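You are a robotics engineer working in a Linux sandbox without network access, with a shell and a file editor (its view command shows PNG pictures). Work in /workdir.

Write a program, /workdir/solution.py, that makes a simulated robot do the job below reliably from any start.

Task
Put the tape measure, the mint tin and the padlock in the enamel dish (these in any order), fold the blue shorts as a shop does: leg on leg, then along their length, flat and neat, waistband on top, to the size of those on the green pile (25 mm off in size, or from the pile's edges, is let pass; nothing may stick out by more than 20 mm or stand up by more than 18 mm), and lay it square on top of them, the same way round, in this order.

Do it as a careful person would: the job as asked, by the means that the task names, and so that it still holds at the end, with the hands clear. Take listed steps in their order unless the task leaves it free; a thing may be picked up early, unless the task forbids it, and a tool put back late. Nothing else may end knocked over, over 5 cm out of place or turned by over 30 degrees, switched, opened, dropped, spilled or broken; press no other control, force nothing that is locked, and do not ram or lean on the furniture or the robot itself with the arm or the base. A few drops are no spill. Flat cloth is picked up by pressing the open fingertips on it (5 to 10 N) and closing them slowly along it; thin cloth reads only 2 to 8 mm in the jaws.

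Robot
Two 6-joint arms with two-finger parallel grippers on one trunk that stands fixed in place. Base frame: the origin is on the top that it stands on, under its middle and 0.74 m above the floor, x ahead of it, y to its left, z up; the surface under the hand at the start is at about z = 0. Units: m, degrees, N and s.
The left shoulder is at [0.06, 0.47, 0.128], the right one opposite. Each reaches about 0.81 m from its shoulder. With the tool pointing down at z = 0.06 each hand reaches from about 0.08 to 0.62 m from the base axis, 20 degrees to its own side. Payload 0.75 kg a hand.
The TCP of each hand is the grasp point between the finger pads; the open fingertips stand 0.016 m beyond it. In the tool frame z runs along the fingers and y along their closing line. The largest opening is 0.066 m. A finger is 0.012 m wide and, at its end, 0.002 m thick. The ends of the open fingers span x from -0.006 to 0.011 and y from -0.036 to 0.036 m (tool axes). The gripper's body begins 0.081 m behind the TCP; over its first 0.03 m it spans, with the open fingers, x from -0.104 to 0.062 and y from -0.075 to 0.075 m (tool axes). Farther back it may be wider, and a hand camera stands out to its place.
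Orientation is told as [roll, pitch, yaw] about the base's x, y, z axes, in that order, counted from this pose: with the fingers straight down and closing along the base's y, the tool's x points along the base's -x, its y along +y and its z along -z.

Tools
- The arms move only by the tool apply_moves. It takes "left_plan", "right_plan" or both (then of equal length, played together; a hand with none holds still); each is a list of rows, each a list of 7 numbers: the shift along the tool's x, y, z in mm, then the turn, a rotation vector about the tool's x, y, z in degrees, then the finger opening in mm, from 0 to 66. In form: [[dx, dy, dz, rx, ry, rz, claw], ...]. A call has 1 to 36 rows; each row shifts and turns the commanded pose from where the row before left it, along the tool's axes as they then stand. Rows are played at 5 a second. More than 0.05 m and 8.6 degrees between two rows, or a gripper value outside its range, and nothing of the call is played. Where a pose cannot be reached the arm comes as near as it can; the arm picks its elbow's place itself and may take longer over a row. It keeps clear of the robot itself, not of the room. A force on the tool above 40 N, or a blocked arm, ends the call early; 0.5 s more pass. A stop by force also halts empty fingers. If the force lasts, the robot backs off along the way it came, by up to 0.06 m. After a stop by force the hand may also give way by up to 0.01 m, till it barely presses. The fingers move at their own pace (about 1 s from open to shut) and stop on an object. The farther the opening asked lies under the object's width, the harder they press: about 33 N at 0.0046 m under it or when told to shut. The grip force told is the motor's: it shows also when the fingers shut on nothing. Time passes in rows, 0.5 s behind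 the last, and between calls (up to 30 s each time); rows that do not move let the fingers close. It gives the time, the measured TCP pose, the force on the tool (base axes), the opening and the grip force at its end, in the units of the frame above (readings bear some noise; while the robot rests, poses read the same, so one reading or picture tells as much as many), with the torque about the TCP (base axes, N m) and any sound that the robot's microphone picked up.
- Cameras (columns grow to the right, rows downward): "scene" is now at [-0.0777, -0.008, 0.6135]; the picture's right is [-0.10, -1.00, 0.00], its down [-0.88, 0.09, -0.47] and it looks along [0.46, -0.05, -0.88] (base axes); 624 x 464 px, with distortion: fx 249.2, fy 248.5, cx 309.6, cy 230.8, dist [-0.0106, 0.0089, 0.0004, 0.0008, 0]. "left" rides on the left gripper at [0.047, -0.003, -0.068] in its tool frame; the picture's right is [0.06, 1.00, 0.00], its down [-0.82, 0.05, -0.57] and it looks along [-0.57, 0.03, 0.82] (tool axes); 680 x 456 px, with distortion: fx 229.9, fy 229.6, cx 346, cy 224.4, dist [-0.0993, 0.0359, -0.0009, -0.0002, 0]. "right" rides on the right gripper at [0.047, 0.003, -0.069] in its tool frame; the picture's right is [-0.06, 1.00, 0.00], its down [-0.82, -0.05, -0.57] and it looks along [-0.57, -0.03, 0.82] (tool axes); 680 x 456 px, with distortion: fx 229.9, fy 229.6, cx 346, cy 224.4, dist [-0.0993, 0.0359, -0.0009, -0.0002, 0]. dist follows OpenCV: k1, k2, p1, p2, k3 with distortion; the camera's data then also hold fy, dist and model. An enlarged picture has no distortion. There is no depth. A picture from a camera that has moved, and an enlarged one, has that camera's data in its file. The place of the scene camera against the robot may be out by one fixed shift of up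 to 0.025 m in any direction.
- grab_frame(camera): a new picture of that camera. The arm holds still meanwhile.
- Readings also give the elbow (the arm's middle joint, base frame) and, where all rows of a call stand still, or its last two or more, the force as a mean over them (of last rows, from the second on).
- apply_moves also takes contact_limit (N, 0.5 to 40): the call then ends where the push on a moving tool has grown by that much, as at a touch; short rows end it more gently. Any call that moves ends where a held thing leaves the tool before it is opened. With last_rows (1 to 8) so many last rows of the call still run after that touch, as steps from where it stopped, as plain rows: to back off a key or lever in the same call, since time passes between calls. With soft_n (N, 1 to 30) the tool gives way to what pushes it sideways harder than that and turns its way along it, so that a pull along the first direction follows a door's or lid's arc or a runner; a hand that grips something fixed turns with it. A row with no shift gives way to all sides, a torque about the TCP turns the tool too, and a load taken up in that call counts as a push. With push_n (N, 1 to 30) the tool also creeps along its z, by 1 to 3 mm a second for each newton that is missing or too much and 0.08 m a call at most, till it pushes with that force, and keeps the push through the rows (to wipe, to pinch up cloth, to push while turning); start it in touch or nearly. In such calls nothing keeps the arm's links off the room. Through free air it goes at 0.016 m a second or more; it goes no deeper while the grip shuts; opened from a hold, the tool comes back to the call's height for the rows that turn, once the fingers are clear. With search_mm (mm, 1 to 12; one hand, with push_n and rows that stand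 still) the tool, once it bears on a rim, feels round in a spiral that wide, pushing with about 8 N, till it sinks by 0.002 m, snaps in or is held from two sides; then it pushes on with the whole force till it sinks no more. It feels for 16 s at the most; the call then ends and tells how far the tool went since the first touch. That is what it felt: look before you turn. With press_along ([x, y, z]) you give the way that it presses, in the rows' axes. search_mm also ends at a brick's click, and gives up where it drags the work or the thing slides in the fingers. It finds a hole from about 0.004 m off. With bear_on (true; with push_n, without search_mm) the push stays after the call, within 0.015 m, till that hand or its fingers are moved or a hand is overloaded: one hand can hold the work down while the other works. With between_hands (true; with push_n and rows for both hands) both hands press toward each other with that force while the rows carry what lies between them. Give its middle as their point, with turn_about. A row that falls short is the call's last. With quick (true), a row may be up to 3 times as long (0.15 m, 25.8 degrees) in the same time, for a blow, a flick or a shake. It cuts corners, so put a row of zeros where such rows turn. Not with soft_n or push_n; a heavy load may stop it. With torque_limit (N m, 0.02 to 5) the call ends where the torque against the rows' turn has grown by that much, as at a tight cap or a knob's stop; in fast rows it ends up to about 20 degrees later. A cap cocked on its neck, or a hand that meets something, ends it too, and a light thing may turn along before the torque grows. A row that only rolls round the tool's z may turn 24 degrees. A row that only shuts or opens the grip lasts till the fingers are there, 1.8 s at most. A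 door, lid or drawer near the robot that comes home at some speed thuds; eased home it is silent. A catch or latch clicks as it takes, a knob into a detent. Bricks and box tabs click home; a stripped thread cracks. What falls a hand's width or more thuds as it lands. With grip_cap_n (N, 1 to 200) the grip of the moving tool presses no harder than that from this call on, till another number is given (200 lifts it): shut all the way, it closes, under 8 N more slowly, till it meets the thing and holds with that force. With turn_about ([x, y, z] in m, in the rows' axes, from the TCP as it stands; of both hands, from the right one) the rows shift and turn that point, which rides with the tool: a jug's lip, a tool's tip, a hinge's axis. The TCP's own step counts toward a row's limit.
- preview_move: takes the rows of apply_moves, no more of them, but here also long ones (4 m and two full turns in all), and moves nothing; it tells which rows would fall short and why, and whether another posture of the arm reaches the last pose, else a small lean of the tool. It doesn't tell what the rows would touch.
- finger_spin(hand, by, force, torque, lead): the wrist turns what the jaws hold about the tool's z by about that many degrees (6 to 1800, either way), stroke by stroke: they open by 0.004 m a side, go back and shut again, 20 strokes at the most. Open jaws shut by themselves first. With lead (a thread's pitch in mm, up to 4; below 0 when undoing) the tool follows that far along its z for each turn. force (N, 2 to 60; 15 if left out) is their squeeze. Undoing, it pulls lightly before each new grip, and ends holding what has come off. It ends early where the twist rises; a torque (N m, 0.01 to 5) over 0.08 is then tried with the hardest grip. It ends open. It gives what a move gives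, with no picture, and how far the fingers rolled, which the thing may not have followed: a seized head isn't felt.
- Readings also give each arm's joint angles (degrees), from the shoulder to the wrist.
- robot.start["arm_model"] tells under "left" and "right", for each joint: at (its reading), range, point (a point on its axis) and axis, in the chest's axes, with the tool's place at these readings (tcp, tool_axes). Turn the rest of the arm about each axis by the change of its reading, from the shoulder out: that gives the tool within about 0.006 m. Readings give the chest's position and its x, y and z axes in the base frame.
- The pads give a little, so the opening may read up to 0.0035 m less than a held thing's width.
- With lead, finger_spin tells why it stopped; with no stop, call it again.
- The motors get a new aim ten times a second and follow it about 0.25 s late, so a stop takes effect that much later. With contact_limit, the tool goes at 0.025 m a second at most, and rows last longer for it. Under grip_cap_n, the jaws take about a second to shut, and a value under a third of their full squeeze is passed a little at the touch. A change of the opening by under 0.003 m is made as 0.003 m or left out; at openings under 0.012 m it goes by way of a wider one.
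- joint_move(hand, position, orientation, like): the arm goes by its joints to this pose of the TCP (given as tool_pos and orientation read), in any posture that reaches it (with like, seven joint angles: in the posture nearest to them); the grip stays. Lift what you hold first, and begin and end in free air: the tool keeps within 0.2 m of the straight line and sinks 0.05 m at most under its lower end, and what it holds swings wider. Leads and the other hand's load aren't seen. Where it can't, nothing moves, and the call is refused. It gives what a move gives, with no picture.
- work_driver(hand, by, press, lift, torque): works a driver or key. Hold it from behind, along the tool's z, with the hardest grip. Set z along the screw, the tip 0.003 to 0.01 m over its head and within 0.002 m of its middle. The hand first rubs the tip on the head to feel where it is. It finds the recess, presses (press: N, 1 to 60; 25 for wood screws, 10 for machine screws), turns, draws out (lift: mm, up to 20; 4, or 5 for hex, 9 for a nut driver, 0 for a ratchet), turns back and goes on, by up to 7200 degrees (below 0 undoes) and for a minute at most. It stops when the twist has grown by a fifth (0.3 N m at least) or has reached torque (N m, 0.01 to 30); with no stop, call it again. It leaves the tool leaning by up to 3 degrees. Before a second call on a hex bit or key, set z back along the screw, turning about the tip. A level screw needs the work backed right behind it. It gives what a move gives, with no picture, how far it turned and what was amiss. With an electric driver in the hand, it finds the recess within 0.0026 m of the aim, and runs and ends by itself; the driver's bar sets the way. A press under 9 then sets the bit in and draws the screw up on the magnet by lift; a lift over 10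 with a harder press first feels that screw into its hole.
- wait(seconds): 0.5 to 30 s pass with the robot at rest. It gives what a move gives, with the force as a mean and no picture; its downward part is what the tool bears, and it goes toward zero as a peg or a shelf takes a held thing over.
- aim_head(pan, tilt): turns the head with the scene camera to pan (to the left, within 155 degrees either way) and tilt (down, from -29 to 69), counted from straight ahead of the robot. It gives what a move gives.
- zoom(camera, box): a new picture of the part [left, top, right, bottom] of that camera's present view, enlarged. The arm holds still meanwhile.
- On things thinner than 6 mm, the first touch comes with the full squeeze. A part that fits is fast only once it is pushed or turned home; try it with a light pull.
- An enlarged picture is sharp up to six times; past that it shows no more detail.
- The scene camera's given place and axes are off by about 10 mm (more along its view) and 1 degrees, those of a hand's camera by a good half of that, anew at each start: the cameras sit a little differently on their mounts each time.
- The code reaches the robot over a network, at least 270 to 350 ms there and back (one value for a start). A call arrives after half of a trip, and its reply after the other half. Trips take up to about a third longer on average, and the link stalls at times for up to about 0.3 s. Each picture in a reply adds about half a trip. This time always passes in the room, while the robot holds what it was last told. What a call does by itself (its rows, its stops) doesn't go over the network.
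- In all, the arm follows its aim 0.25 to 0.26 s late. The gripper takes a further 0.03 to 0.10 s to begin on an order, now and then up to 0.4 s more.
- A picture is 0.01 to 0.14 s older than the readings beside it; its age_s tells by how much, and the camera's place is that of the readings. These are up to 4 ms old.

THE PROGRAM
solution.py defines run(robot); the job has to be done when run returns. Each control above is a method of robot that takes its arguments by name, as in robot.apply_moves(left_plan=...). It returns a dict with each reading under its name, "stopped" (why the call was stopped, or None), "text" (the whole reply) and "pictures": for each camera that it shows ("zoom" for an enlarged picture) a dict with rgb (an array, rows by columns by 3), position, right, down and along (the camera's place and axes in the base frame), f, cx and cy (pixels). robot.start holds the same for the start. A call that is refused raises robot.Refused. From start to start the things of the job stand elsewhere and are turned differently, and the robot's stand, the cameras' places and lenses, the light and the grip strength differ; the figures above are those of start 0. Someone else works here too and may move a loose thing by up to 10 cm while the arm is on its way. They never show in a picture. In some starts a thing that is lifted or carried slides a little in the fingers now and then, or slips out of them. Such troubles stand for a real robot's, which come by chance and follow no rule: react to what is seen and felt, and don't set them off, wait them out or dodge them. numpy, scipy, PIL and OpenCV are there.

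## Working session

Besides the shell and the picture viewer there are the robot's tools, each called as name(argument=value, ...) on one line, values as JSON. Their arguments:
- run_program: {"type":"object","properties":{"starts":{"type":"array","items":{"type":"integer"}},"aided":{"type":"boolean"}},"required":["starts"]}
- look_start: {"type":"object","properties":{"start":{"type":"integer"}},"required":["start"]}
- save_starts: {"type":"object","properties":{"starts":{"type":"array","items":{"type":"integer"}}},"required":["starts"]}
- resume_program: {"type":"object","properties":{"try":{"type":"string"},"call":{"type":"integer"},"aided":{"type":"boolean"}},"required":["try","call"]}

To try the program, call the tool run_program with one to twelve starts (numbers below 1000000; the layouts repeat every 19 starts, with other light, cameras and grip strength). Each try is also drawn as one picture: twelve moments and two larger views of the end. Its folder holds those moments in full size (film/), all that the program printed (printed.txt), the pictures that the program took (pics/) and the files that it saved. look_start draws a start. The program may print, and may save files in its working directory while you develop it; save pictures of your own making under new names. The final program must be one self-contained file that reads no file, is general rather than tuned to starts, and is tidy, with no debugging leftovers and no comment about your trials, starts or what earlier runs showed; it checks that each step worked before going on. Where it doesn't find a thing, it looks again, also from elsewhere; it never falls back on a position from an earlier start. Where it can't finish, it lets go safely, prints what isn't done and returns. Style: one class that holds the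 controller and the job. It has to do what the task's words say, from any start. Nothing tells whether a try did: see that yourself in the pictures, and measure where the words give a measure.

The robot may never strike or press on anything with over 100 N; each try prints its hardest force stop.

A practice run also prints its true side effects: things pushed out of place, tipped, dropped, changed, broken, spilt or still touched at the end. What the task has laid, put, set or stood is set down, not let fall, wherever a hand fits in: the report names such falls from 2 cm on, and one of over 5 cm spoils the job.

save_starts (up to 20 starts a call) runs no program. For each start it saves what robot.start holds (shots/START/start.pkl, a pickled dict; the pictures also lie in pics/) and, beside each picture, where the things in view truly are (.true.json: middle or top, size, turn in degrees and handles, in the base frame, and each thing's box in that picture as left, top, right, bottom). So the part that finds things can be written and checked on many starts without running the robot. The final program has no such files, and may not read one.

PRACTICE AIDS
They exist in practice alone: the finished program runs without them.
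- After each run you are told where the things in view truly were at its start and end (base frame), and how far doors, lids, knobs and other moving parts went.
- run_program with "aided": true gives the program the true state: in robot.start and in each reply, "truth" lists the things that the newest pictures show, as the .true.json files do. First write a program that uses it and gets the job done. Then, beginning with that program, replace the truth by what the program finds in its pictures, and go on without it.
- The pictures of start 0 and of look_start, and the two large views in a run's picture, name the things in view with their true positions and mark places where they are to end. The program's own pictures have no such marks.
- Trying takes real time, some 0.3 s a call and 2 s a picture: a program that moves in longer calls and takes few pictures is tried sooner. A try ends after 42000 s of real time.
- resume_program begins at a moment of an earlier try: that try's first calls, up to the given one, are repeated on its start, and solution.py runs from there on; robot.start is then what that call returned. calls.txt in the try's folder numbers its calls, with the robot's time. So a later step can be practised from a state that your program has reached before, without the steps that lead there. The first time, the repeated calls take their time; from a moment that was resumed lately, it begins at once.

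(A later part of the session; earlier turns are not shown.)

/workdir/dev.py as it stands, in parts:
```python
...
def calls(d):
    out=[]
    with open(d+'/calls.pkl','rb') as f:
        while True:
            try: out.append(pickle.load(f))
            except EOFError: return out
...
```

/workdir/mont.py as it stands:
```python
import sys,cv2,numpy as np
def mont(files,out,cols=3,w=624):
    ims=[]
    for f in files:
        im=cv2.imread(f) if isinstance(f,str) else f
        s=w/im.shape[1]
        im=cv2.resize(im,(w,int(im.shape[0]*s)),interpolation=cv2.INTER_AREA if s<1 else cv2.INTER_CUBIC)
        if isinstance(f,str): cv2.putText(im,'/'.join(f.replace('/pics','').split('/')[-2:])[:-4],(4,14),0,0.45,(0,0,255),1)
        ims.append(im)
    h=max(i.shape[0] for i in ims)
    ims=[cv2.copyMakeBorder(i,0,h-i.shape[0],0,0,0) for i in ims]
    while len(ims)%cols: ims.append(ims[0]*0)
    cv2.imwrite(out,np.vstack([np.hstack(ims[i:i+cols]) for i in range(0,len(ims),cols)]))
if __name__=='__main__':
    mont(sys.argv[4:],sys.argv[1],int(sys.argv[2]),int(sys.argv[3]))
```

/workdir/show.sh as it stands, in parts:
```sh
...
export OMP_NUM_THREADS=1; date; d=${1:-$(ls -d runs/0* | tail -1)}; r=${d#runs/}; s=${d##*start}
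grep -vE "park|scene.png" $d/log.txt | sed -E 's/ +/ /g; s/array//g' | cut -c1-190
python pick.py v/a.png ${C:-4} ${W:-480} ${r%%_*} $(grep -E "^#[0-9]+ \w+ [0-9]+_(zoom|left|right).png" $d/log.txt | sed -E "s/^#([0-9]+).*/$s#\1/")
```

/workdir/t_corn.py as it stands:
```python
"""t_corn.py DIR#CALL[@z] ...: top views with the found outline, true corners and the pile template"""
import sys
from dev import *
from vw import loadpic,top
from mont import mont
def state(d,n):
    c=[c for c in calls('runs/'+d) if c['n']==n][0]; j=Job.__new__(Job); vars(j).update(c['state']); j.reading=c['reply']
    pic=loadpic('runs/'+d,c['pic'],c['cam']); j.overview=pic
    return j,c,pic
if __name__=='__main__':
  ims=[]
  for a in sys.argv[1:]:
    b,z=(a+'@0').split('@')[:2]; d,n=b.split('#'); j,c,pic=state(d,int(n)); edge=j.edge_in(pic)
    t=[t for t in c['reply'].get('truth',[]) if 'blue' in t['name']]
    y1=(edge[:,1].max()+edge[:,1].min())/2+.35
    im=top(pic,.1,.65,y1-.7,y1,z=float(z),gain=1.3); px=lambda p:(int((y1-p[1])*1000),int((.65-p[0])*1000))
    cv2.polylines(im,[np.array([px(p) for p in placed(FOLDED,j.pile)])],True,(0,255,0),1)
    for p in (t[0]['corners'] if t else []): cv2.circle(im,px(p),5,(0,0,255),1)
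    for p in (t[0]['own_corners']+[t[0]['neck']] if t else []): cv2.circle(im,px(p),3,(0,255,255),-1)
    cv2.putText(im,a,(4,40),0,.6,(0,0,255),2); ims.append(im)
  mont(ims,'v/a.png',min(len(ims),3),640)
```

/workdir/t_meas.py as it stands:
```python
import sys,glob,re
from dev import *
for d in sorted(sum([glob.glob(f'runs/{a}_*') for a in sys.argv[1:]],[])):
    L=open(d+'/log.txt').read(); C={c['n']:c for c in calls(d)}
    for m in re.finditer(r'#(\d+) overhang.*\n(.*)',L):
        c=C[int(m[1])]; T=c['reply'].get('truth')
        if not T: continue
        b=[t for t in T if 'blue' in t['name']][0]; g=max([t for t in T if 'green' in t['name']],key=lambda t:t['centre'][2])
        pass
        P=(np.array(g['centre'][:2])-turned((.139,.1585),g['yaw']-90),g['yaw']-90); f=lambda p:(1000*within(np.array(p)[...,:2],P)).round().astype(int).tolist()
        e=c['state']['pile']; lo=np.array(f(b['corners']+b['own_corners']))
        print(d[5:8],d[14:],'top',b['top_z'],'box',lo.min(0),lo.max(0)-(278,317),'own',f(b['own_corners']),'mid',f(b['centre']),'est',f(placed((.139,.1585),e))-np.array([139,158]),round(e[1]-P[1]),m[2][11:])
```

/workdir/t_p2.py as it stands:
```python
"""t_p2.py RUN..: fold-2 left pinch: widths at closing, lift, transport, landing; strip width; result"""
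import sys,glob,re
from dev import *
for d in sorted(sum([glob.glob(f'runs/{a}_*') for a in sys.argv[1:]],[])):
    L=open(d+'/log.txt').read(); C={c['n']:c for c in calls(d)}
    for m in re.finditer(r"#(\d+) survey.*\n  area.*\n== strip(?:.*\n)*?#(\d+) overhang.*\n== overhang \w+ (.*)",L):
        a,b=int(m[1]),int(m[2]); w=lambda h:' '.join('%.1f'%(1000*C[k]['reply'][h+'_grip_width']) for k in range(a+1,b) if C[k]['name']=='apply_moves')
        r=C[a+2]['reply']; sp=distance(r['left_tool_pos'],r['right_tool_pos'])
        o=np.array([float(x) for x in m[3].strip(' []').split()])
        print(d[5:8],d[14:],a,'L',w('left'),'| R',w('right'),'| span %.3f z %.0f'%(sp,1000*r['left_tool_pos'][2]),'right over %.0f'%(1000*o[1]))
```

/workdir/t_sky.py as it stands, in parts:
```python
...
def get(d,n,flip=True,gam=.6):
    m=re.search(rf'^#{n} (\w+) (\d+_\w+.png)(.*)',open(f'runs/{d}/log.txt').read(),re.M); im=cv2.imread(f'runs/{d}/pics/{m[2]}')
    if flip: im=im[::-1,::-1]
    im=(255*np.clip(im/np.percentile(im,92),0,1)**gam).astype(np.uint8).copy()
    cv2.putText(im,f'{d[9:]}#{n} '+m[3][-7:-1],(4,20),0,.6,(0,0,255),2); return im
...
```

```bash
cd /workdir; export OMP_NUM_THREADS=1; cat brief.sh; for s in 187 188 189 190 191 192 193 194 195 196 197 198; do echo -n "$s: "; grep -E "^  hold|setback|== accepted|== strip|STOP" runs/041_start$s/log.txt | sed -E 's/  hold //; s/ \[.*//; s/== strip.*/STRIP/; s/  setback/!/' | tr '\n' ';'; echo; done; python t_meas.py 041 | cut -c1-175; python t_p2.py 041; python t_f1.py 041
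```

```text
for d in runs/$1_*; do echo "== ${d##*start} $(grep variant $d/log.txt) $(grep -oE '^#[0-9]+ [0-9.]+\|[0-9]+' $d/log.txt | tail -1)"; awk '/^#[0-9]+ survey .*zoom/{n=$1} /^  area/{printf "| %s a%s f%s ",n,$2,$4} /^  span/{printf "s%s d%s ",$2,$4} /^  hold/{printf "%s ",$2} /^  setback/{printf "!%s-%s ",$3,$4} /> front_sign/{printf "front%.3f ",$4} /^== accepted/{printf " ACC %s ",$3} /> slide_pile/{printf "pile%.3f ",$4} /== overhang/{sub(/== overhang/,""); printf "%s",$0}' $d/log.txt | sed 's/0\././g'; echo; done
187: any;any;any;any;legs;waist;waist;waist;waist;! time;STOP time;
188: any;waist;STRIP;== accepted True;
189: any;waist;! the cloth slipped;! the fingers caught too little cloth;any;legs;any;any;! time;STOP time;
190: any;legs;waist;STRIP;== accepted True;
191: any;waist;waist;STRIP;== accepted True;
192: any;waist;legs;waist;waist;STRIP;== accepted True;
193: any;waist;STRIP;== accepted True;
194: any;waist;STRIP;== accepted True;
195: any;legs;waist;STRIP;== accepted True;
196: any;waist;legs;legs;! the fingers caught too little cloth;any;SHAKE;any;! the fingers caught too little cloth;any;any;! time;STOP time;
197: ! the cloth slipped;any;any;waist;across;! the cloth slipped;any;legs;! time;STOP time;
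198: ! the cloth slipped;any;waist;STRIP;== accepted True;
041 188 top 0.071 box [2 6] [  4 -14] own [[92, 303], [62, 274], [12, 164], [2, 186]] mid [154, 133] est [-2 -1] 0  held [-0.0057 -0.0043  0.0104 -0.0128]
041 188 top 0.066 box [4 3] [ -1 -14] own [[92, 303], [62, 274], [13, 163], [4, 185]] mid [154, 131] est [-2 -1] 0  free [-0.007  -0.0034  0.0035 -0.0129]
041 188 top 0.066 box [4 3] [ -2 -14] own [[92, 303], [62, 274], [13, 162], [4, 188]] mid [154, 132] est [-2 -1] 0  free [-0.0067 -0.0036  0.0035 -0.0128]
041 190 top 0.067 box [-9 13] [12 11] own [[130, 321], [108, 317], [-4, 184], [-5, 185]] mid [150, 142] est [-1  2] -1  held [ 0.005  -0.0054  0.0162  0.0036]
041 190 top 0.068 box [-10   7] [13 11] own [[130, 319], [107, 316], [-4, 184], [-5, 184]] mid [150, 141] est [-1  2] -1  free [ 0.0054 -0.0041  0.0057 -0.002 ]
041 190 top 0.064 box [-11   7] [13 12] own [[130, 319], [106, 316], [-5, 185], [-6, 190]] mid [150, 142] est [-1  2] -1  free [ 0.0072 -0.0055  0.005  -0.002 ]
041 191 top 0.067 box [-4 -2] [-3  1] own [[90, 286], [104, 305], [-4, 192], [7, 159]] mid [155, 136] est [-2  1] 0  held [ 0.0032  0.0031  0.011  -0.0099]
041 191 top 0.066 box [-4 -2] [-5  1] own [[90, 286], [103, 305], [-4, 192], [7, 159]] mid [154, 135] est [-2  1] 0  free [ 0.0033  0.0034  0.0055 -0.0104]
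041 191 top 0.065 box [-4  4] [-6  1] own [[90, 286], [103, 305], [-4, 193], [3, 173]] mid [154, 136] est [-2  1] 0  free [ 0.0034 -0.0013  0.0057 -0.0104]
041 192 top 0.076 box [-12  29] [ 2 17] own [[97, 326], [108, 334], [53, 159], [12, 193]] mid [146, 153] est [-3  5] -1  held [ 0.0051 -0.0178  0.0178  0.0169]
041 192 top 0.067 box [-8  7] [ 4 -4] own [[95, 313], [106, 313], [37, 122], [12, 180]] mid [148, 133] est [-3  5] -1  held [0.0055 0.0027 0.0154 0.0012]
041 192 top 0.069 box [-9 -1] [ 5 -3] own [[95, 313], [106, 314], [36, 121], [14, 174]] mid [148, 132] est [-3  5] -1  free [0.006  0.0039 0.0125 0.0008]
041 192 top 0.065 box [-9 -1] [ 5 -3] own [[95, 313], [106, 314], [37, 122], [10, 186]] mid [147, 132] est [-3  5] -1  free [0.006  0.0035 0.0113 0.0008]
041 193 top 0.072 box [ 2 -6] [  4 -16] own [[87, 301], [77, 287], [2, 161], [9, 163]] mid [149, 128] est [-1  1] -1  held [-0.001   0.0068 -0.002  -0.0095]
041 193 top 0.072 box [6 4] [  1 -12] own [[83, 305], [72, 291], [14, 174], [8, 173]] mid [145, 134] est [-1  1] -1  held [-0.0088 -0.0041 -0.006  -0.0122]
041 193 top 0.071 box [11  8] [  1 -11] own [[84, 306], [72, 293], [19, 175], [18, 172]] mid [152, 136] est [-1  1] -1  free [-0.0145 -0.0064  0.0006 -0.015 ]
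041 193 top 0.067 box [11  8] [  0 -11] own [[84, 306], [71, 293], [20, 176], [15, 184]] mid [152, 137] est [-1  1] -1  free [-0.0142 -0.0066  0.0007 -0.0161]
041 194 top 0.076 box [ 5 16] [ 1 -1] own [[107, 316], [74, 302], [15, 196], [5, 181]] mid [154, 144] est [0 2] -1  held [-0.0077 -0.0118  0.013  -0.0005]
041 194 top 0.075 box [ 4 14] [ 1 -1] own [[108, 316], [75, 302], [14, 197], [5, 181]] mid [153, 144] est [0 2] -1  free [-0.0078 -0.0102  0.0063 -0.0002]
041 194 top 0.075 box [ 4 13] [ 1 -6] own [[105, 311], [75, 303], [14, 200], [4, 192]] mid [154, 145] est [0 2] -1  free [-0.008  -0.0138  0.0058 -0.0029]
041 195 top 0.074 box [14  1] [  9 -12] own [[77, 281], [91, 305], [17, 169], [22, 193]] mid [162, 133] est [1 3] -2  held [-0.0086  0.0048  0.0285 -0.0106]
041 195 top 0.066 box [12  2] [ 6 -9] own [[77, 281], [91, 308], [18, 169], [23, 192]] mid [162, 133] est [1 3] -2  free [-0.0089  0.0048  0.017  -0.0123]
041 195 top 0.066 box [12  3] [ 5 -9] own [[77, 281], [91, 308], [18, 169], [23, 196]] mid [162, 133] est [1 3] -2  free [-0.0091  0.0037  0.0172 -0.0123]
041 198 top 0.072 box [-10  11] [-2 -4] own [[92, 291], [86, 300], [15, 194], [5, 175]] mid [144, 135] est [-6  1] -2  held [-0.0011 -0.003   0.006  -0.0141]
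041 198 top 0.07 box [-10  -3] [-3 -5] own [[92, 291], [85, 299], [17, 191], [8, 172]] mid [145, 134] est [-6  1] -2  free [-0.0008  0.0023  0.0003 -0.022 ]
041 198 top 0.066 box [-11  -4] [-3 -5] own [[92, 291], [84, 299], [18, 193], [8, 189]] mid [144, 135] est [-6  1] -2  free [ 0.0001  0.0008  0.0002 -0.0221]
041 188 157 L 51.9 3.6 3.4 3.6 3.4 3.6 3.6 3.6 | R 41.7 9.2 9.2 3.7 3.7 3.7 3.7 3.7 | span 0.218 z 19 right over -4
041 190 154 L 51.2 2.8 2.4 63.8 3.6 3.6 3.6 3.6 3.6 3.6 3.6 | R 43.6 7.0 6.8 6.8 6.8 6.8 3.6 3.2 3.0 3.0 3.0 | span 0.229 z 23 right over -5
041 191 161 L 50.6 2.3 2.3 63.3 2.4 2.3 66.0 4.7 3.2 3.3 3.2 3.2 3.2 3.2 | R 42.9 2.3 2.3 2.3 2.3 2.3 2.3 2.3 2.3 2.3 2.2 2.2 2.2 2.2 | span 0.248 z 18 right over 3
041 192 189 L 50.7 3.9 2.5 63.3 3.6 3.1 3.1 3.1 3.1 3.1 3.1 | R 43.4 6.7 6.7 6.7 6.7 6.7 4.5 4.5 4.5 4.5 5.0 | span 0.239 z 17 right over -18
041 193 145 L 50.8 2.9 2.5 63.7 7.0 3.8 3.6 3.8 3.6 3.8 3.8 | R 41.2 5.2 5.2 5.2 5.2 5.2 3.1 3.1 3.1 3.1 3.1 | span 0.218 z 24 right over 7
041 194 141 L 50.5 7.2 3.6 3.5 3.5 3.5 3.5 3.5 | R 42.9 2.3 2.3 2.2 2.2 2.2 2.2 2.2 | span 0.221 z 19 right over -12
041 195 161 L 51.0 3.6 3.3 3.3 3.3 3.3 3.3 3.3 | R 43.5 3.9 3.9 3.6 3.6 3.6 3.6 3.6 | span 0.231 z 20 right over 5
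041 198 150 L 50.9 5.4 3.7 3.7 3.5 3.7 3.7 3.7 | R 41.3 6.1 5.9 5.0 4.6 4.6 4.6 4.6 | span 0.230 z 20 right over -3
041 188 129 yaw -7 z 11 est [29, 1] tcp [30, 10] z 17 4.4 -> 4.3
041 190 126 yaw -3 z 14 est [30, -4] tcp [30, 6] z 18 4.8 -> 4.0
041 191 133 yaw -1 z 17 est [24, -6] tcp [21, 3] z 17 5.5 -> 4.7
041 192 161 yaw 0 z 13 est [20, 11] tcp [23, 16] z 19 7.8 -> 5.0
041 193 117 yaw -3 z 8 est [29, 6] tcp [29, 14] z 25 5.0 -> 4.3
041 194 115 yaw -5 z 17 est [29, 2] tcp [30, 9] z 15 6.3 3.2 -> 2.9
041 195 133 yaw -1 z 13 est [26, 7] tcp [21, 16] z 21 6.3 -> 4.2
041 198 122 yaw -2 z 10 est [31, -4] tcp [20, 2] z 20 9.1 -> 4.6
```

```bash
cd /workdir; export OMP_NUM_THREADS=1; python t_pk.py 041 sp 188 190 191 192 193 194 195 198
```

```text
(no output)
```

View /workdir/v/a.png

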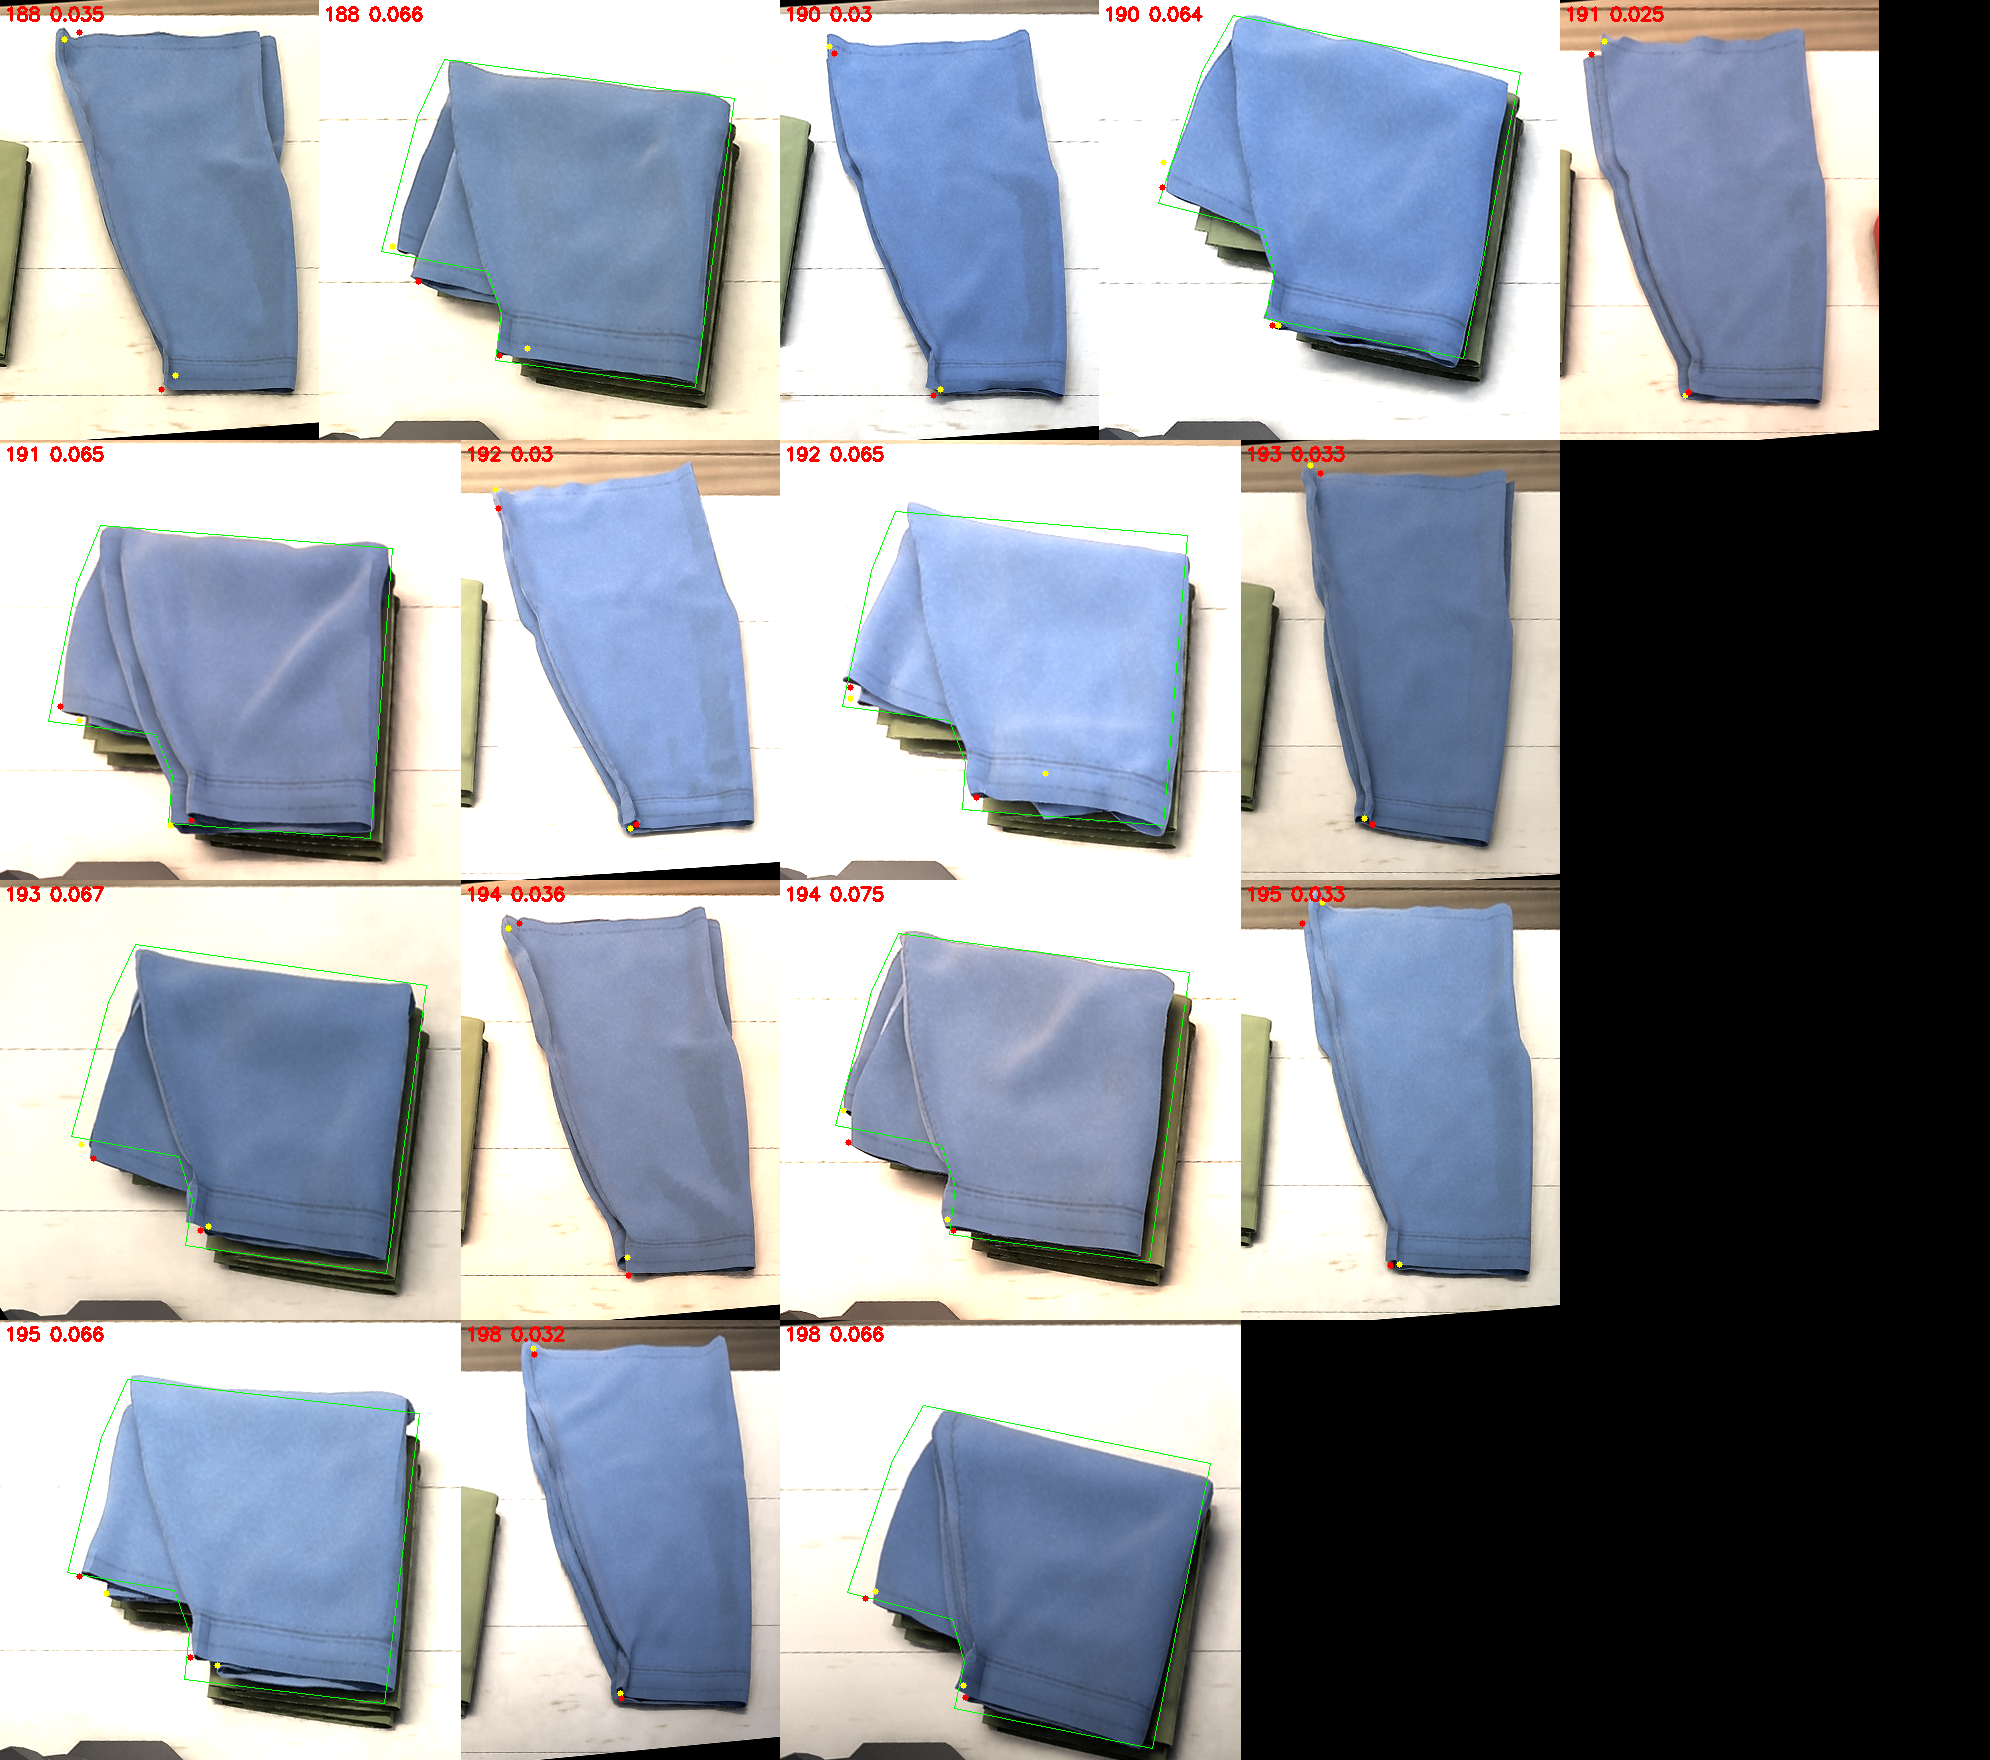

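```bash
cd /workdir; export OMP_NUM_THREADS=1; sh brief.sh 041 | grep -A1 -E "== (187|189|196|197|198|192)" | cut -c1-700; python t_round.py 041 6 187 189
```

```text
== 187  #234 467.3|3051
| #77 a.21 f.255 s.236 d.39 any | #89 a.34 f.227 s.312 d.44 any | #104 a.39 f.274 s.394 d.47 any | #119 a.57 f.215 s.479 d.47 any | #135 a.59 f.160 s.502 d.47 legs | #151 a.60 f.167 s.319 d.47 waist | #175 a.79 f.056 front.023 s.365 d.46 waist | #194 a.81 f.064 front.025 s.398 d.47 waist | #213 a.82 f.078 front.029 s.420 d.42 waist | #226 a.81 f.073 front.027 !- 
--
== 189  #216 448.3|3031
| #90 a.21 f.262 s.225 d.36 any | #102 a.38 f.222 s.208 d.47 waist | #117 a.61 f.239 s.466 d.43 !cloth-slipped | #133 a.22 f.240 !fingers-caught | #148 a.22 f.251 s.334 d.39 any | #162 a.39 f.251 s.207 d.41 legs | #177 a.38 f.223 s.447 d.47 any | #194 a.52 f.242 s.532 d.47 any | #209 a.62 f.177 !- 
--
== 192  #234 433.3|2611
| #77 a.22 f.231 s.220 d.38 any | #91 a.41 f.222 s.198 d.47 waist | #106 a.61 f.139 s.306 d.47 legs | #118 a.66 f.137 s.339 d.47 waist | #141 a.90 f.047 front.027 s.332 d.47 waist | #160 a.95 f.017 front.031 | #176 a.48 f.251 | #189 a.48 f.251  held [ .0051 -.0178  .0178  .0169] held [.0055 .0027 .0154 .0012] free [.006  .0039 .0125 .0008] free [.006  .0035 .0113 .0008] ACC True 
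--
== 196  #247 493.1|3069
| #91 a.22 f.229 s.357 d.38 any | #107 a.44 f.216 s.229 d.47 waist | #122 a.65 f.230 s.208 d.47 legs | #134 a.52 f.273 s.247 d.47 legs | #150 a.56 f.202 !fingers-caught | #169 a.56 f.186 s.392 d.44 any | #184 a.38 f.296 SHAKE any | #198 a.23 f.244 !fingers-caught | #213 a.23 f.242 s.224 d.35 any | #227 a.25 f.273 s.333 d.36 any | #239 a.45 f.209 !- 
== 197  #211 450.7|3097
| #77 a.21 f.259 !cloth-slipped | #92 a.22 f.263 s.452 d.42 any | #106 a.46 f.153 s.443 d.41 any | #121 a.58 f.151 s.378 d.47 waist | #144 a.89 f.027 front.010 s.341 d.47 across | #157 a.62 f.136 s.345 d.47 !cloth-slipped | #173 a.27 f.269 s.343 d.45 any | #187 a.52 f.186 s.408 d.41 legs | #204 a.49 f.227 !- 
== 198  #186 355.8|2031
| #76 a.21 f.263 !cloth-slipped | #87 a.19 f.239 s.289 d.47 any | #99 a.58 f.179 s.365 d.47 waist | #121 a.93 f.024 front.031 | #137 a.49 f.260 | #150 a.49 f.260  held [-.0011 -.003   .006  -.0141] free [-.0008  .0023  .0003 -.022 ] free [ .0001  .0008  .0002 -.0221] ACC True 
```

View /workdir/v/a.png

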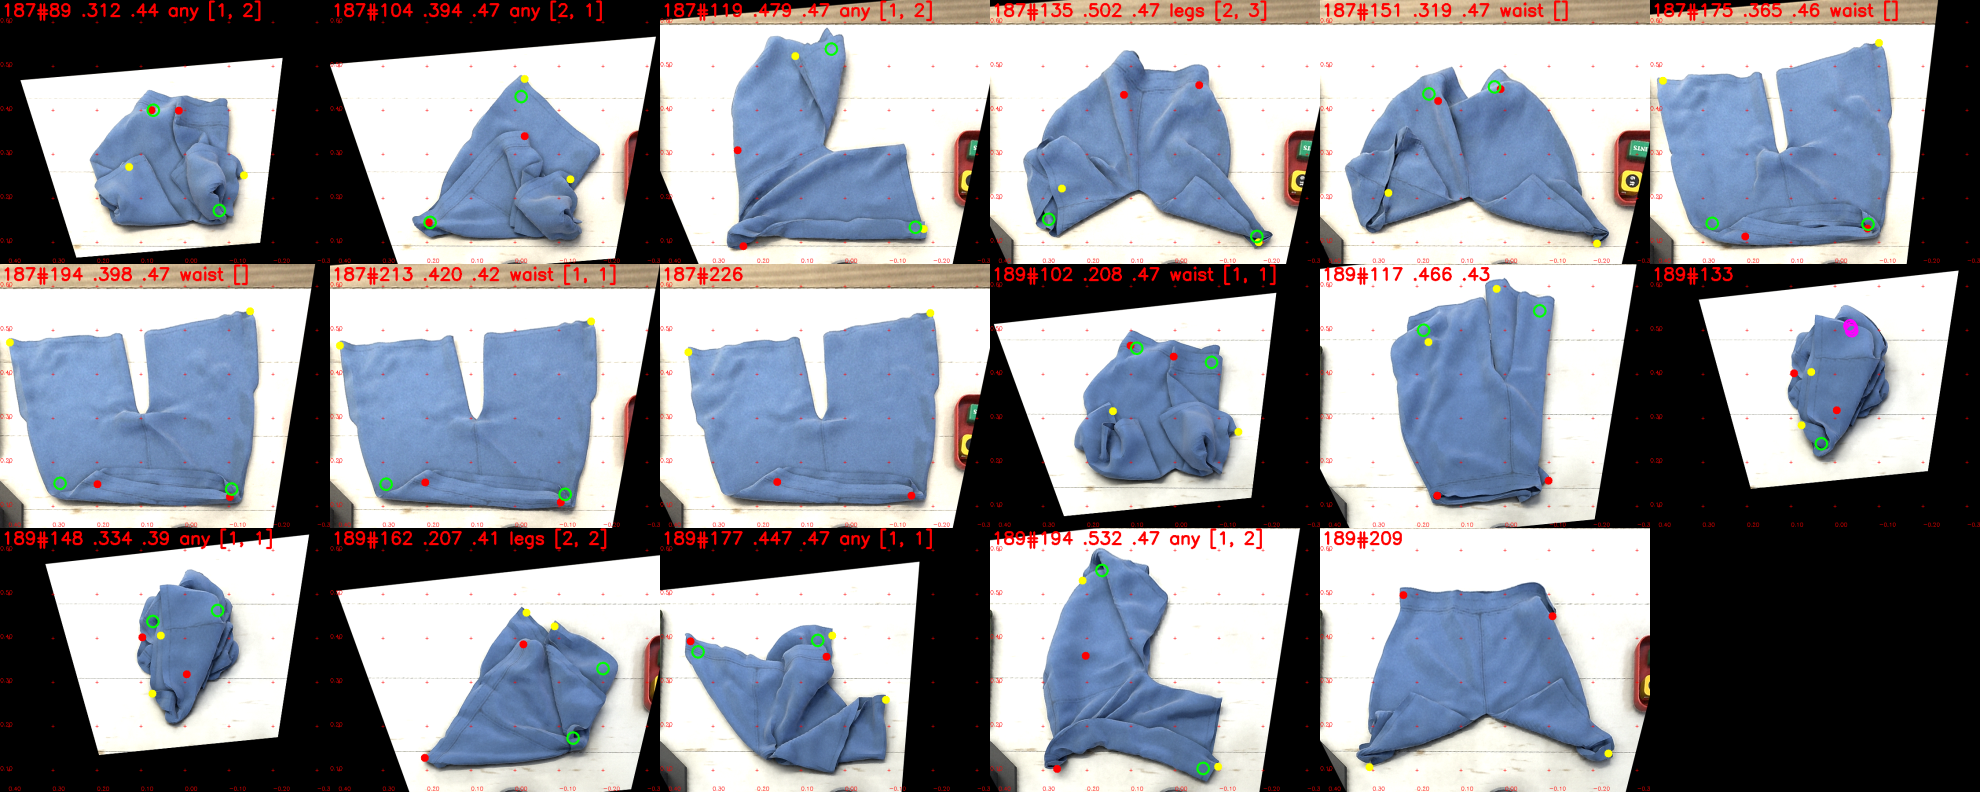

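```bash
cd /workdir; export OMP_NUM_THREADS=1; python t_round.py 041 6 196 197; for r in 034 035 036 039 040 041; do sh brief.sh $r | grep -v "^==" | python3 -c "
import sys,re
for l in sys.stdin:
    R=l.split('| ')[1:]
    for a,b in zip(R,R[1:]):
        if 'front' in a and ' s.' in a and 'across' not in a: print('$r',' '.join(a.split()[1:]),'->',' '.join(b.split()[1:3]))
"; done | sort -k2,2
```

```text
041 a.79 f.056 front.023 s.365 d.46 waist -> a.81 f.064
041 a.81 f.064 front.025 s.398 d.47 waist -> a.82 f.078
040 a.82 f.086 front.005 s.397 d.47 legs -> a.69 f.150
041 a.82 f.078 front.029 s.420 d.42 waist -> a.81 f.073
036 a.85 f.065 front.031 s.336 d.47 waist -> a.94 f.022
039 a.88 f.054 front.033 s.349 d.47 waist -> a.91 f.021
040 a.88 f.041 front.031 s.297 d.47 waist -> a.91 f.028
040 a.88 f.048 front.033 s.347 d.47 waist -> a.90 f.036
041 a.90 f.047 front.027 s.332 d.47 waist -> a.95 f.017
036 a.91 f.042 front.031 s.344 d.47 waist -> a.94 f.023
040 a.91 f.043 front.031 s.352 d.47 waist -> a.88 f.048
041 a.92 f.038 front.014 s.317 d.47 waist -> a.96 f.015
```

View /workdir/v/a.png

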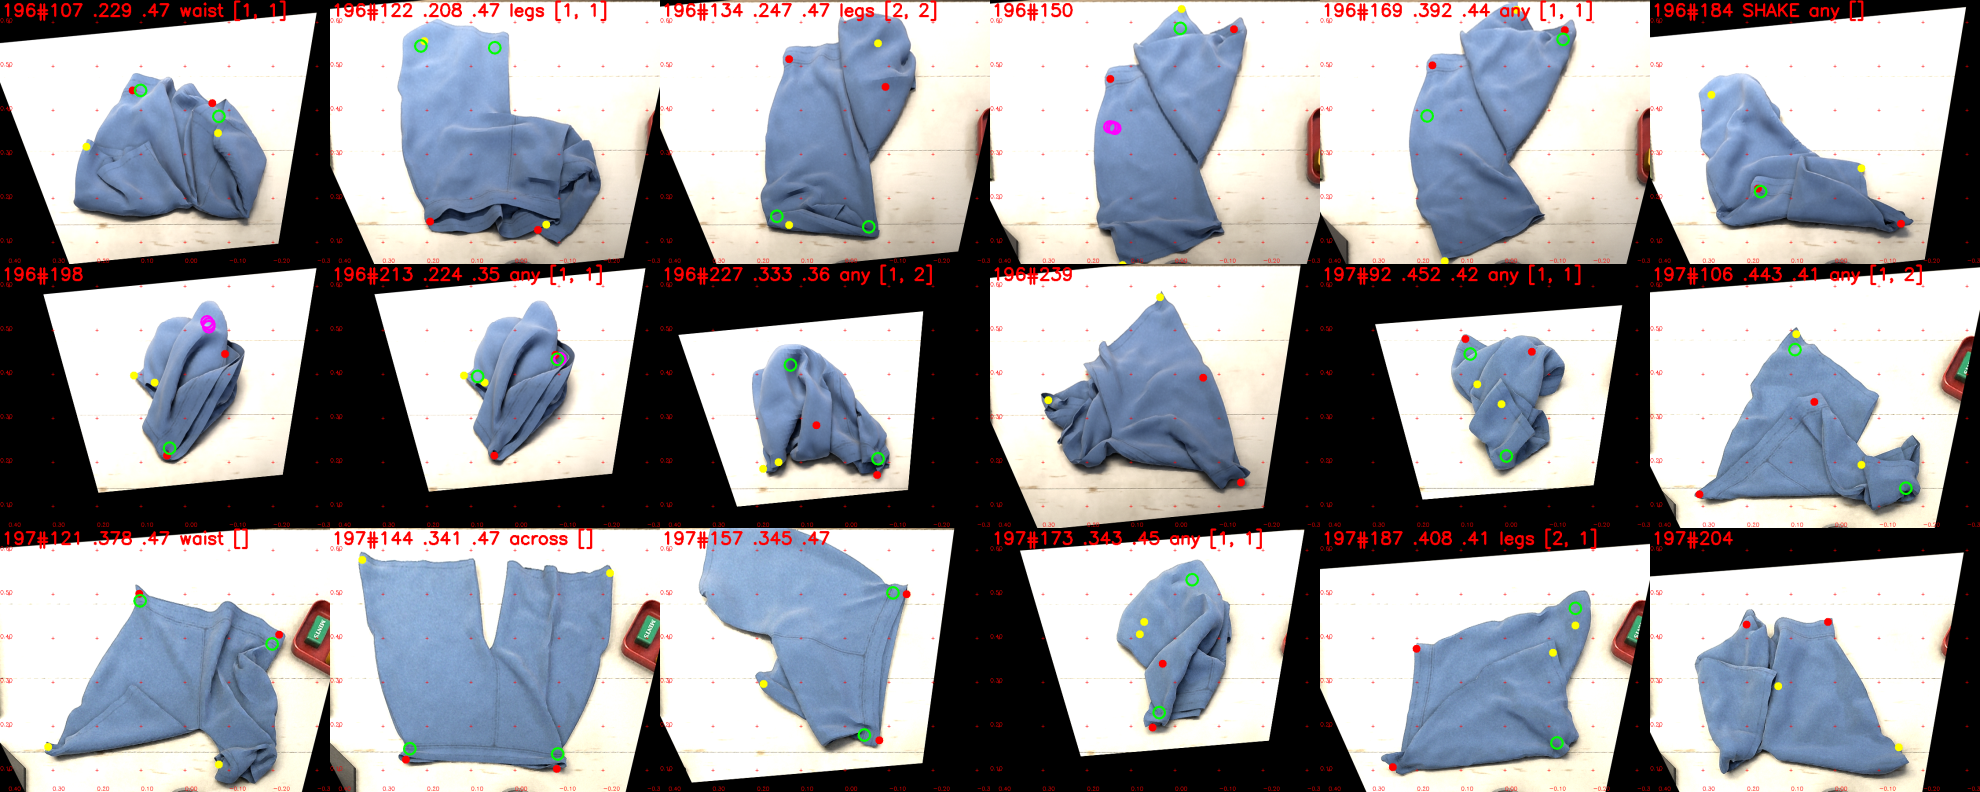

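```bash
cd /workdir; export OMP_NUM_THREADS=1; grep -A16 "#115 front_sign" runs/041_start194/log.txt | cut -c1-170; python - <<'E'
from dev import *
C=calls('runs/041_start194')
for c in C[::-1]:
    T=c['reply'].get('truth')
    if T and any('blue' in t['name'] for t in T):
        for t in T:
            if 'shorts' in t['name']: print(t)
        break
E
python t_f2.py 041; cat t_sky.py t_sk2.py; sed -n 1,40p runs/041_start194/calls.txt | cut -c1-150 | head -8
```

```text
#115 front_sign 139_zoom.png ([[0.557, -0.215, 0.013], [0.599, 0.345, 0.014], [0.125, 0.252, 0.011], [0.093, -0.083, 0.017]], [0.095, 0.112, 0.002], 0.94, 0.029)
  > front_sign [] 0.031099683605134487
  > seam_ends [] {'left': array([ 0.1219, -0.084 ]), 'right': array([ 0.5145, -0.2137])}
#116 198.6|737 pinch l p=[ 0.124 -0.077  0.016] e=[ 2.  1. -4.] F=[0.6, -0.5, 6.7] w=41.6 
#116 198.6|737 pinch r p=[ 0.513 -0.215  0.019] e=[ 0. -4. -1.] F=[-0.4, -1.4, 8.0] w=42.1 
#117 200.4|755 pinch l p=[ 0.124 -0.066  0.015] e=[ 1. -3. -4.] F=[1.9, -8.6, 8.7] w=6.3 
#117 200.4|755 pinch r p=[ 0.513 -0.203  0.018] e=[-1. -7. -2.] F=[-5.8, -4.8, 6.2] w=2.1 
#118 201.9|772 take l p=[ 0.123 -0.056  0.037] e=[  0.   7. -19.] F=[0.2, -0.2, -3.0] w=2.9 
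#118 201.9|772 take r p=[ 0.508 -0.202  0.042] e=[ -6.  -7. -17.] F=[0.4, -0.8, -2.5] w=2.1 
#119 204.6|791 pinch l p=[ 0.122 -0.072  0.019] e=[ 2.  1. -1.] F=[1.0, -2.9, 0.7] w=53.9 
#120 206.4|808 pinch l p=[ 0.121 -0.054  0.016] e=[-0. -1. -4.] F=[1.8, -9.5, 5.9] w=3.2 
#121 207.9|821 take l p=[ 0.122 -0.046  0.043] e=[  1.   6. -14.] F=[0.2, 0.0, -2.1] w=3.0 
  > side_lane [] -0.19
#122 212.3|866 carry l p=[ 0.16  -0.23   0.139] e=[ 8.  5. -6.] F=[-1.6, 7.7, -0.9] w=2.9 
#122 212.3|866 carry r p=[ 0.534 -0.378  0.289] e=[-2.  5. -2.] F=[-8.7, -0.7, -6.5] w=1.9 
#123 survey 148_scene.png ([[0.569, -0.391, 0.272], [0.603, 0.106, 0.011], [0.163, -0.028, 0.01], [0.128, -0.231, 0.147]], [0.133, -0.159, 0.002], 0.67, 0.278)
#124 survey 149_zoom.png ([[0.569, -0.391, 0.272], [0.603, 0.106, 0.011], [0.163, -0.028, 0.01], [0.128, -0.231, 0.147]], [0.133, -0.159, 0.002], 0.67, 0.278)
{'name': 'blue shorts', 'centre': [0.42, 0.539, 0.044], 'corners': [[0.501, 0.389, 0.053], [0.57, 0.651, 0.039], [0.375, 0.714, 0.041], [0.25, 0.446, 0.045]], 'top_z': 0.075, 'own_corners': [[0.403, 0.711, 0.033], [0.372, 0.708, 0.03], [0.294, 0.618, 0.041], [0.282, 0.614, 0.058]], 'lies_open': 0.3, 'neck': [0.254, 0.454, 0.033]}
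{'name': 'folded green shorts', 'centre': [0.407, 0.554, 0.024], 'size': [0.317, 0.278, 0.016], 'yaw': 79.0, 'tilt': 0, 'foot_top_z': [0.016, 0.032]}
{'name': 'folded green shorts', 'centre': [0.411, 0.552, 0.008], 'size': [0.317, 0.278, 0.016], 'yaw': 78.0, 'tilt': 0, 'foot_top_z': [-0.003, 0.018]}
041 188 135 W-tip [-28,-2,15] H-tip [27,-27,1] span 411 424 420 425 w 4.3/2.4 4.3/2.4 tips [182,-43,14] [583,99,20] up-low W [-19,18,17] H [-9,20,18] low moved [-1,5] [4,9]
041 190 132 W-tip [-29,-1,15] H-tip [34,-23,-10] span 410 431 422 421 w 4.0/1.6 4.0/1.6 tips [175,-29,17] [568,123,29] up-low W [-8,10,12] H [9,7,17] low moved [-11,4] [3,10]
041 191 139 W-tip [-15,10,19] H-tip [34,-7,3] span 421 437 407 400 w 4.7/1.8 4.6/1.9 tips [164,18,16] [546,136,20] up-low W [4,-5,7] H [17,-17,10] low moved [-1,-1] [0,1]
041 192 167 W-tip [-20,-7,8] H-tip [35,5,12] span 424 436 435 433 w 5.0/2.2 5.0/2.2 tips [173,-31,14] [580,113,23] up-low W [5,-8,19] H [25,3,9] low moved [0,-2] [-19,31]
041 193 123 W-tip [-39,-9,-8] H-tip [23,-12,6] span 426 431 420 418 w 4.3/1.6 4.3/1.8 tips [193,-10,18] [598,91,31] up-low W [-8,-10,16] H [11,13,14] low moved [-6,40] [-3,5]
041 194 124 W-tip [-30,11,18] H-tip [34,-13,-1] span 416 426 422 427 w 2.9/1.9 3.0/1.9 tips [178,-48,16] [574,111,20] up-low W [-25,-1,10] H [-7,15,11] low moved [0,8] [0,17]
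041 195 139 W-tip [-20,8,13] H-tip [29,-16,-4] span 422 436 426 429 w 4.2/2.1 4.2/2.1 tips [179,-24,19] [590,97,25] up-low W [-1,12,8] H [28,-27,9] low moved [-2,-3] [3,27]
041 198 128 W-tip [-27,7,6] H-tip [33,7,4] span 412 427 420 419 w 4.6/2.2 4.8/2.2 tips [191,-27,16] [591,97,26] up-low W [-6,-2,10] H [8,2,18] low moved [-2,4] [6,17]
import sys,re,cv2,numpy as np
from mont import mont
def get(d,n,flip=True,gam=.6):
    m=re.search(rf'^#{n} (\w+) (\d+_\w+.png)(.*)',open(f'runs/{d}/log.txt').read(),re.M); im=cv2.imread(f'runs/{d}/pics/{m[2]}')
    if flip: im=im[::-1,::-1]
    im=(255*np.clip(im/np.percentile(im,92),0,1)**gam).astype(np.uint8).copy()
    cv2.putText(im,f'{d[9:]}#{n} '+m[3][-7:-1],(4,20),0,.6,(0,0,255),2); return im
if __name__=='__main__':
    mont([get(sys.argv[3],a.rstrip('s'),not a.endswith('s')) for a in sys.argv[4:]],'v/a.png',int(sys.argv[1]),int(sys.argv[2]))
import sys,re,glob
from t_sky import *
ims=[]
for s in sys.argv[4:]:
    d=f'{sys.argv[1]}_start{s}'; L=open(f'runs/{d}/log.txt').read(); N=re.findall(r'#(\d+) .*\n== sky',L)
    for n in N[-int(sys.argv[3]):]:
        im=get(d,n); h=im.shape[0]; t=im[:26,:240].copy(); im=im[int(.3*h):int(.9*h)].copy(); im[:26,:240]=t; ims.append(im)
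mont(ims,'v/a.png',int(sys.argv[2]),1900//int(sys.argv[2]))
1 1.3 s aim_head
2 1.6 s grab_frame
3 4.3 s apply_moves
4 4.7 s zoom
5 5.2 s zoom
6 7.8 s apply_moves
7 8.2 s zoom
8 8.7 s zoom
```

```bash
cd /workdir; export OMP_NUM_THREADS=1; cat lab11.py; grep -n "overhang.*zoom" runs/041_start194/log.txt | cut -c1-40; python t_sk2.py 040 3 1 172 173 174 179 186 183
```

```text
import sys; sys.path.insert(0,'/workdir')
from dev import *
from sol036 import Dev,Stop
class Lab(Dev):
    def sky(s,hand,p,yaw,target,half=.2,pitch=22,park=True):
        a=s.pitched(yaw,pitch); p=np.array(p)
        s.move(*s.leaving([hand]),{hand:(at(p,max(p[2]+.06,.12)),a,66)},{hand:(p,a,66)})
        pt,ax=s.pose(hand); cam=pt+ax@(.047,0,-.068)
        d=np.array([[.06*SIDE[hand],1,0],[-.82,.05*SIDE[hand],-.57],[-.57,.03*SIDE[hand],.82]])@ax.T
        pic=dict(position=cam,axes=d,dist=[-.0993,.0359],focal=np.array([230,230]),centre=np.array([346,224]))
        side=at(heading(yaw+90),0)*half
        px=project(pic,[np.array(target)+k*side for k in(-1,1)]); c=px.mean(0); w=abs(px[0,0]-px[1,0])/2
        box=np.clip([c[0]-w,c[1]-.45*w,c[0]+w,c[1]+.45*w],0,[679,455,679,455])
        s.robot.zoom(camera=hand,box=[int(v) for v in box])
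        if park: s.park(hand)
    def views(s):
        m=at(placed(PILE_MIDDLE,s.pile),.05)
        s.sky('right',(.34,-.06,.04),88,m,.19,park=False)
        s.sky('right',(.16,.04,.05),55,m,.22)
def go(robot,d,n,cls=Lab):
    j=resume(cls,robot,d,n); j.slip=j.redo=0
    try:
        j.views()
        for u,v in[(.12,.228),(.03,.187)]:
            j.dab(placed((u,v),j.pile),j.pile[1]+100)
            j.overhang()
        j.views()
    except Exception: log(traceback.format_exc()); print(traceback.format_exc()[-300:])
def dab(s,spot,way):
    out=at(heading(way),0)
    point,axes=s.level_pinch("left",at(spot,s.floor(spot)+.014)-.045*out,way-90)
    s.move(*s.leaving(["left"]),{"left":(point+.06*UP,axes,0)},{"left":(point,None,None),"speed":.14})
    s.move({"left":(None,None,None),"rows":2},{"left":(point+.033*out,None,66),"rows":5},push_n=3,press_along=(-UP@axes).tolist())
    s.aim["left"]=s.pose("left")[0],axes
    s.park('left')
Lab.dab=dab
199:#150 overhang 178_zoom.png ([[0.332,
207:#156 overhang 185_zoom.png ([[0.333,
216:#165 overhang 195_zoom.png ([[0.33, 
```

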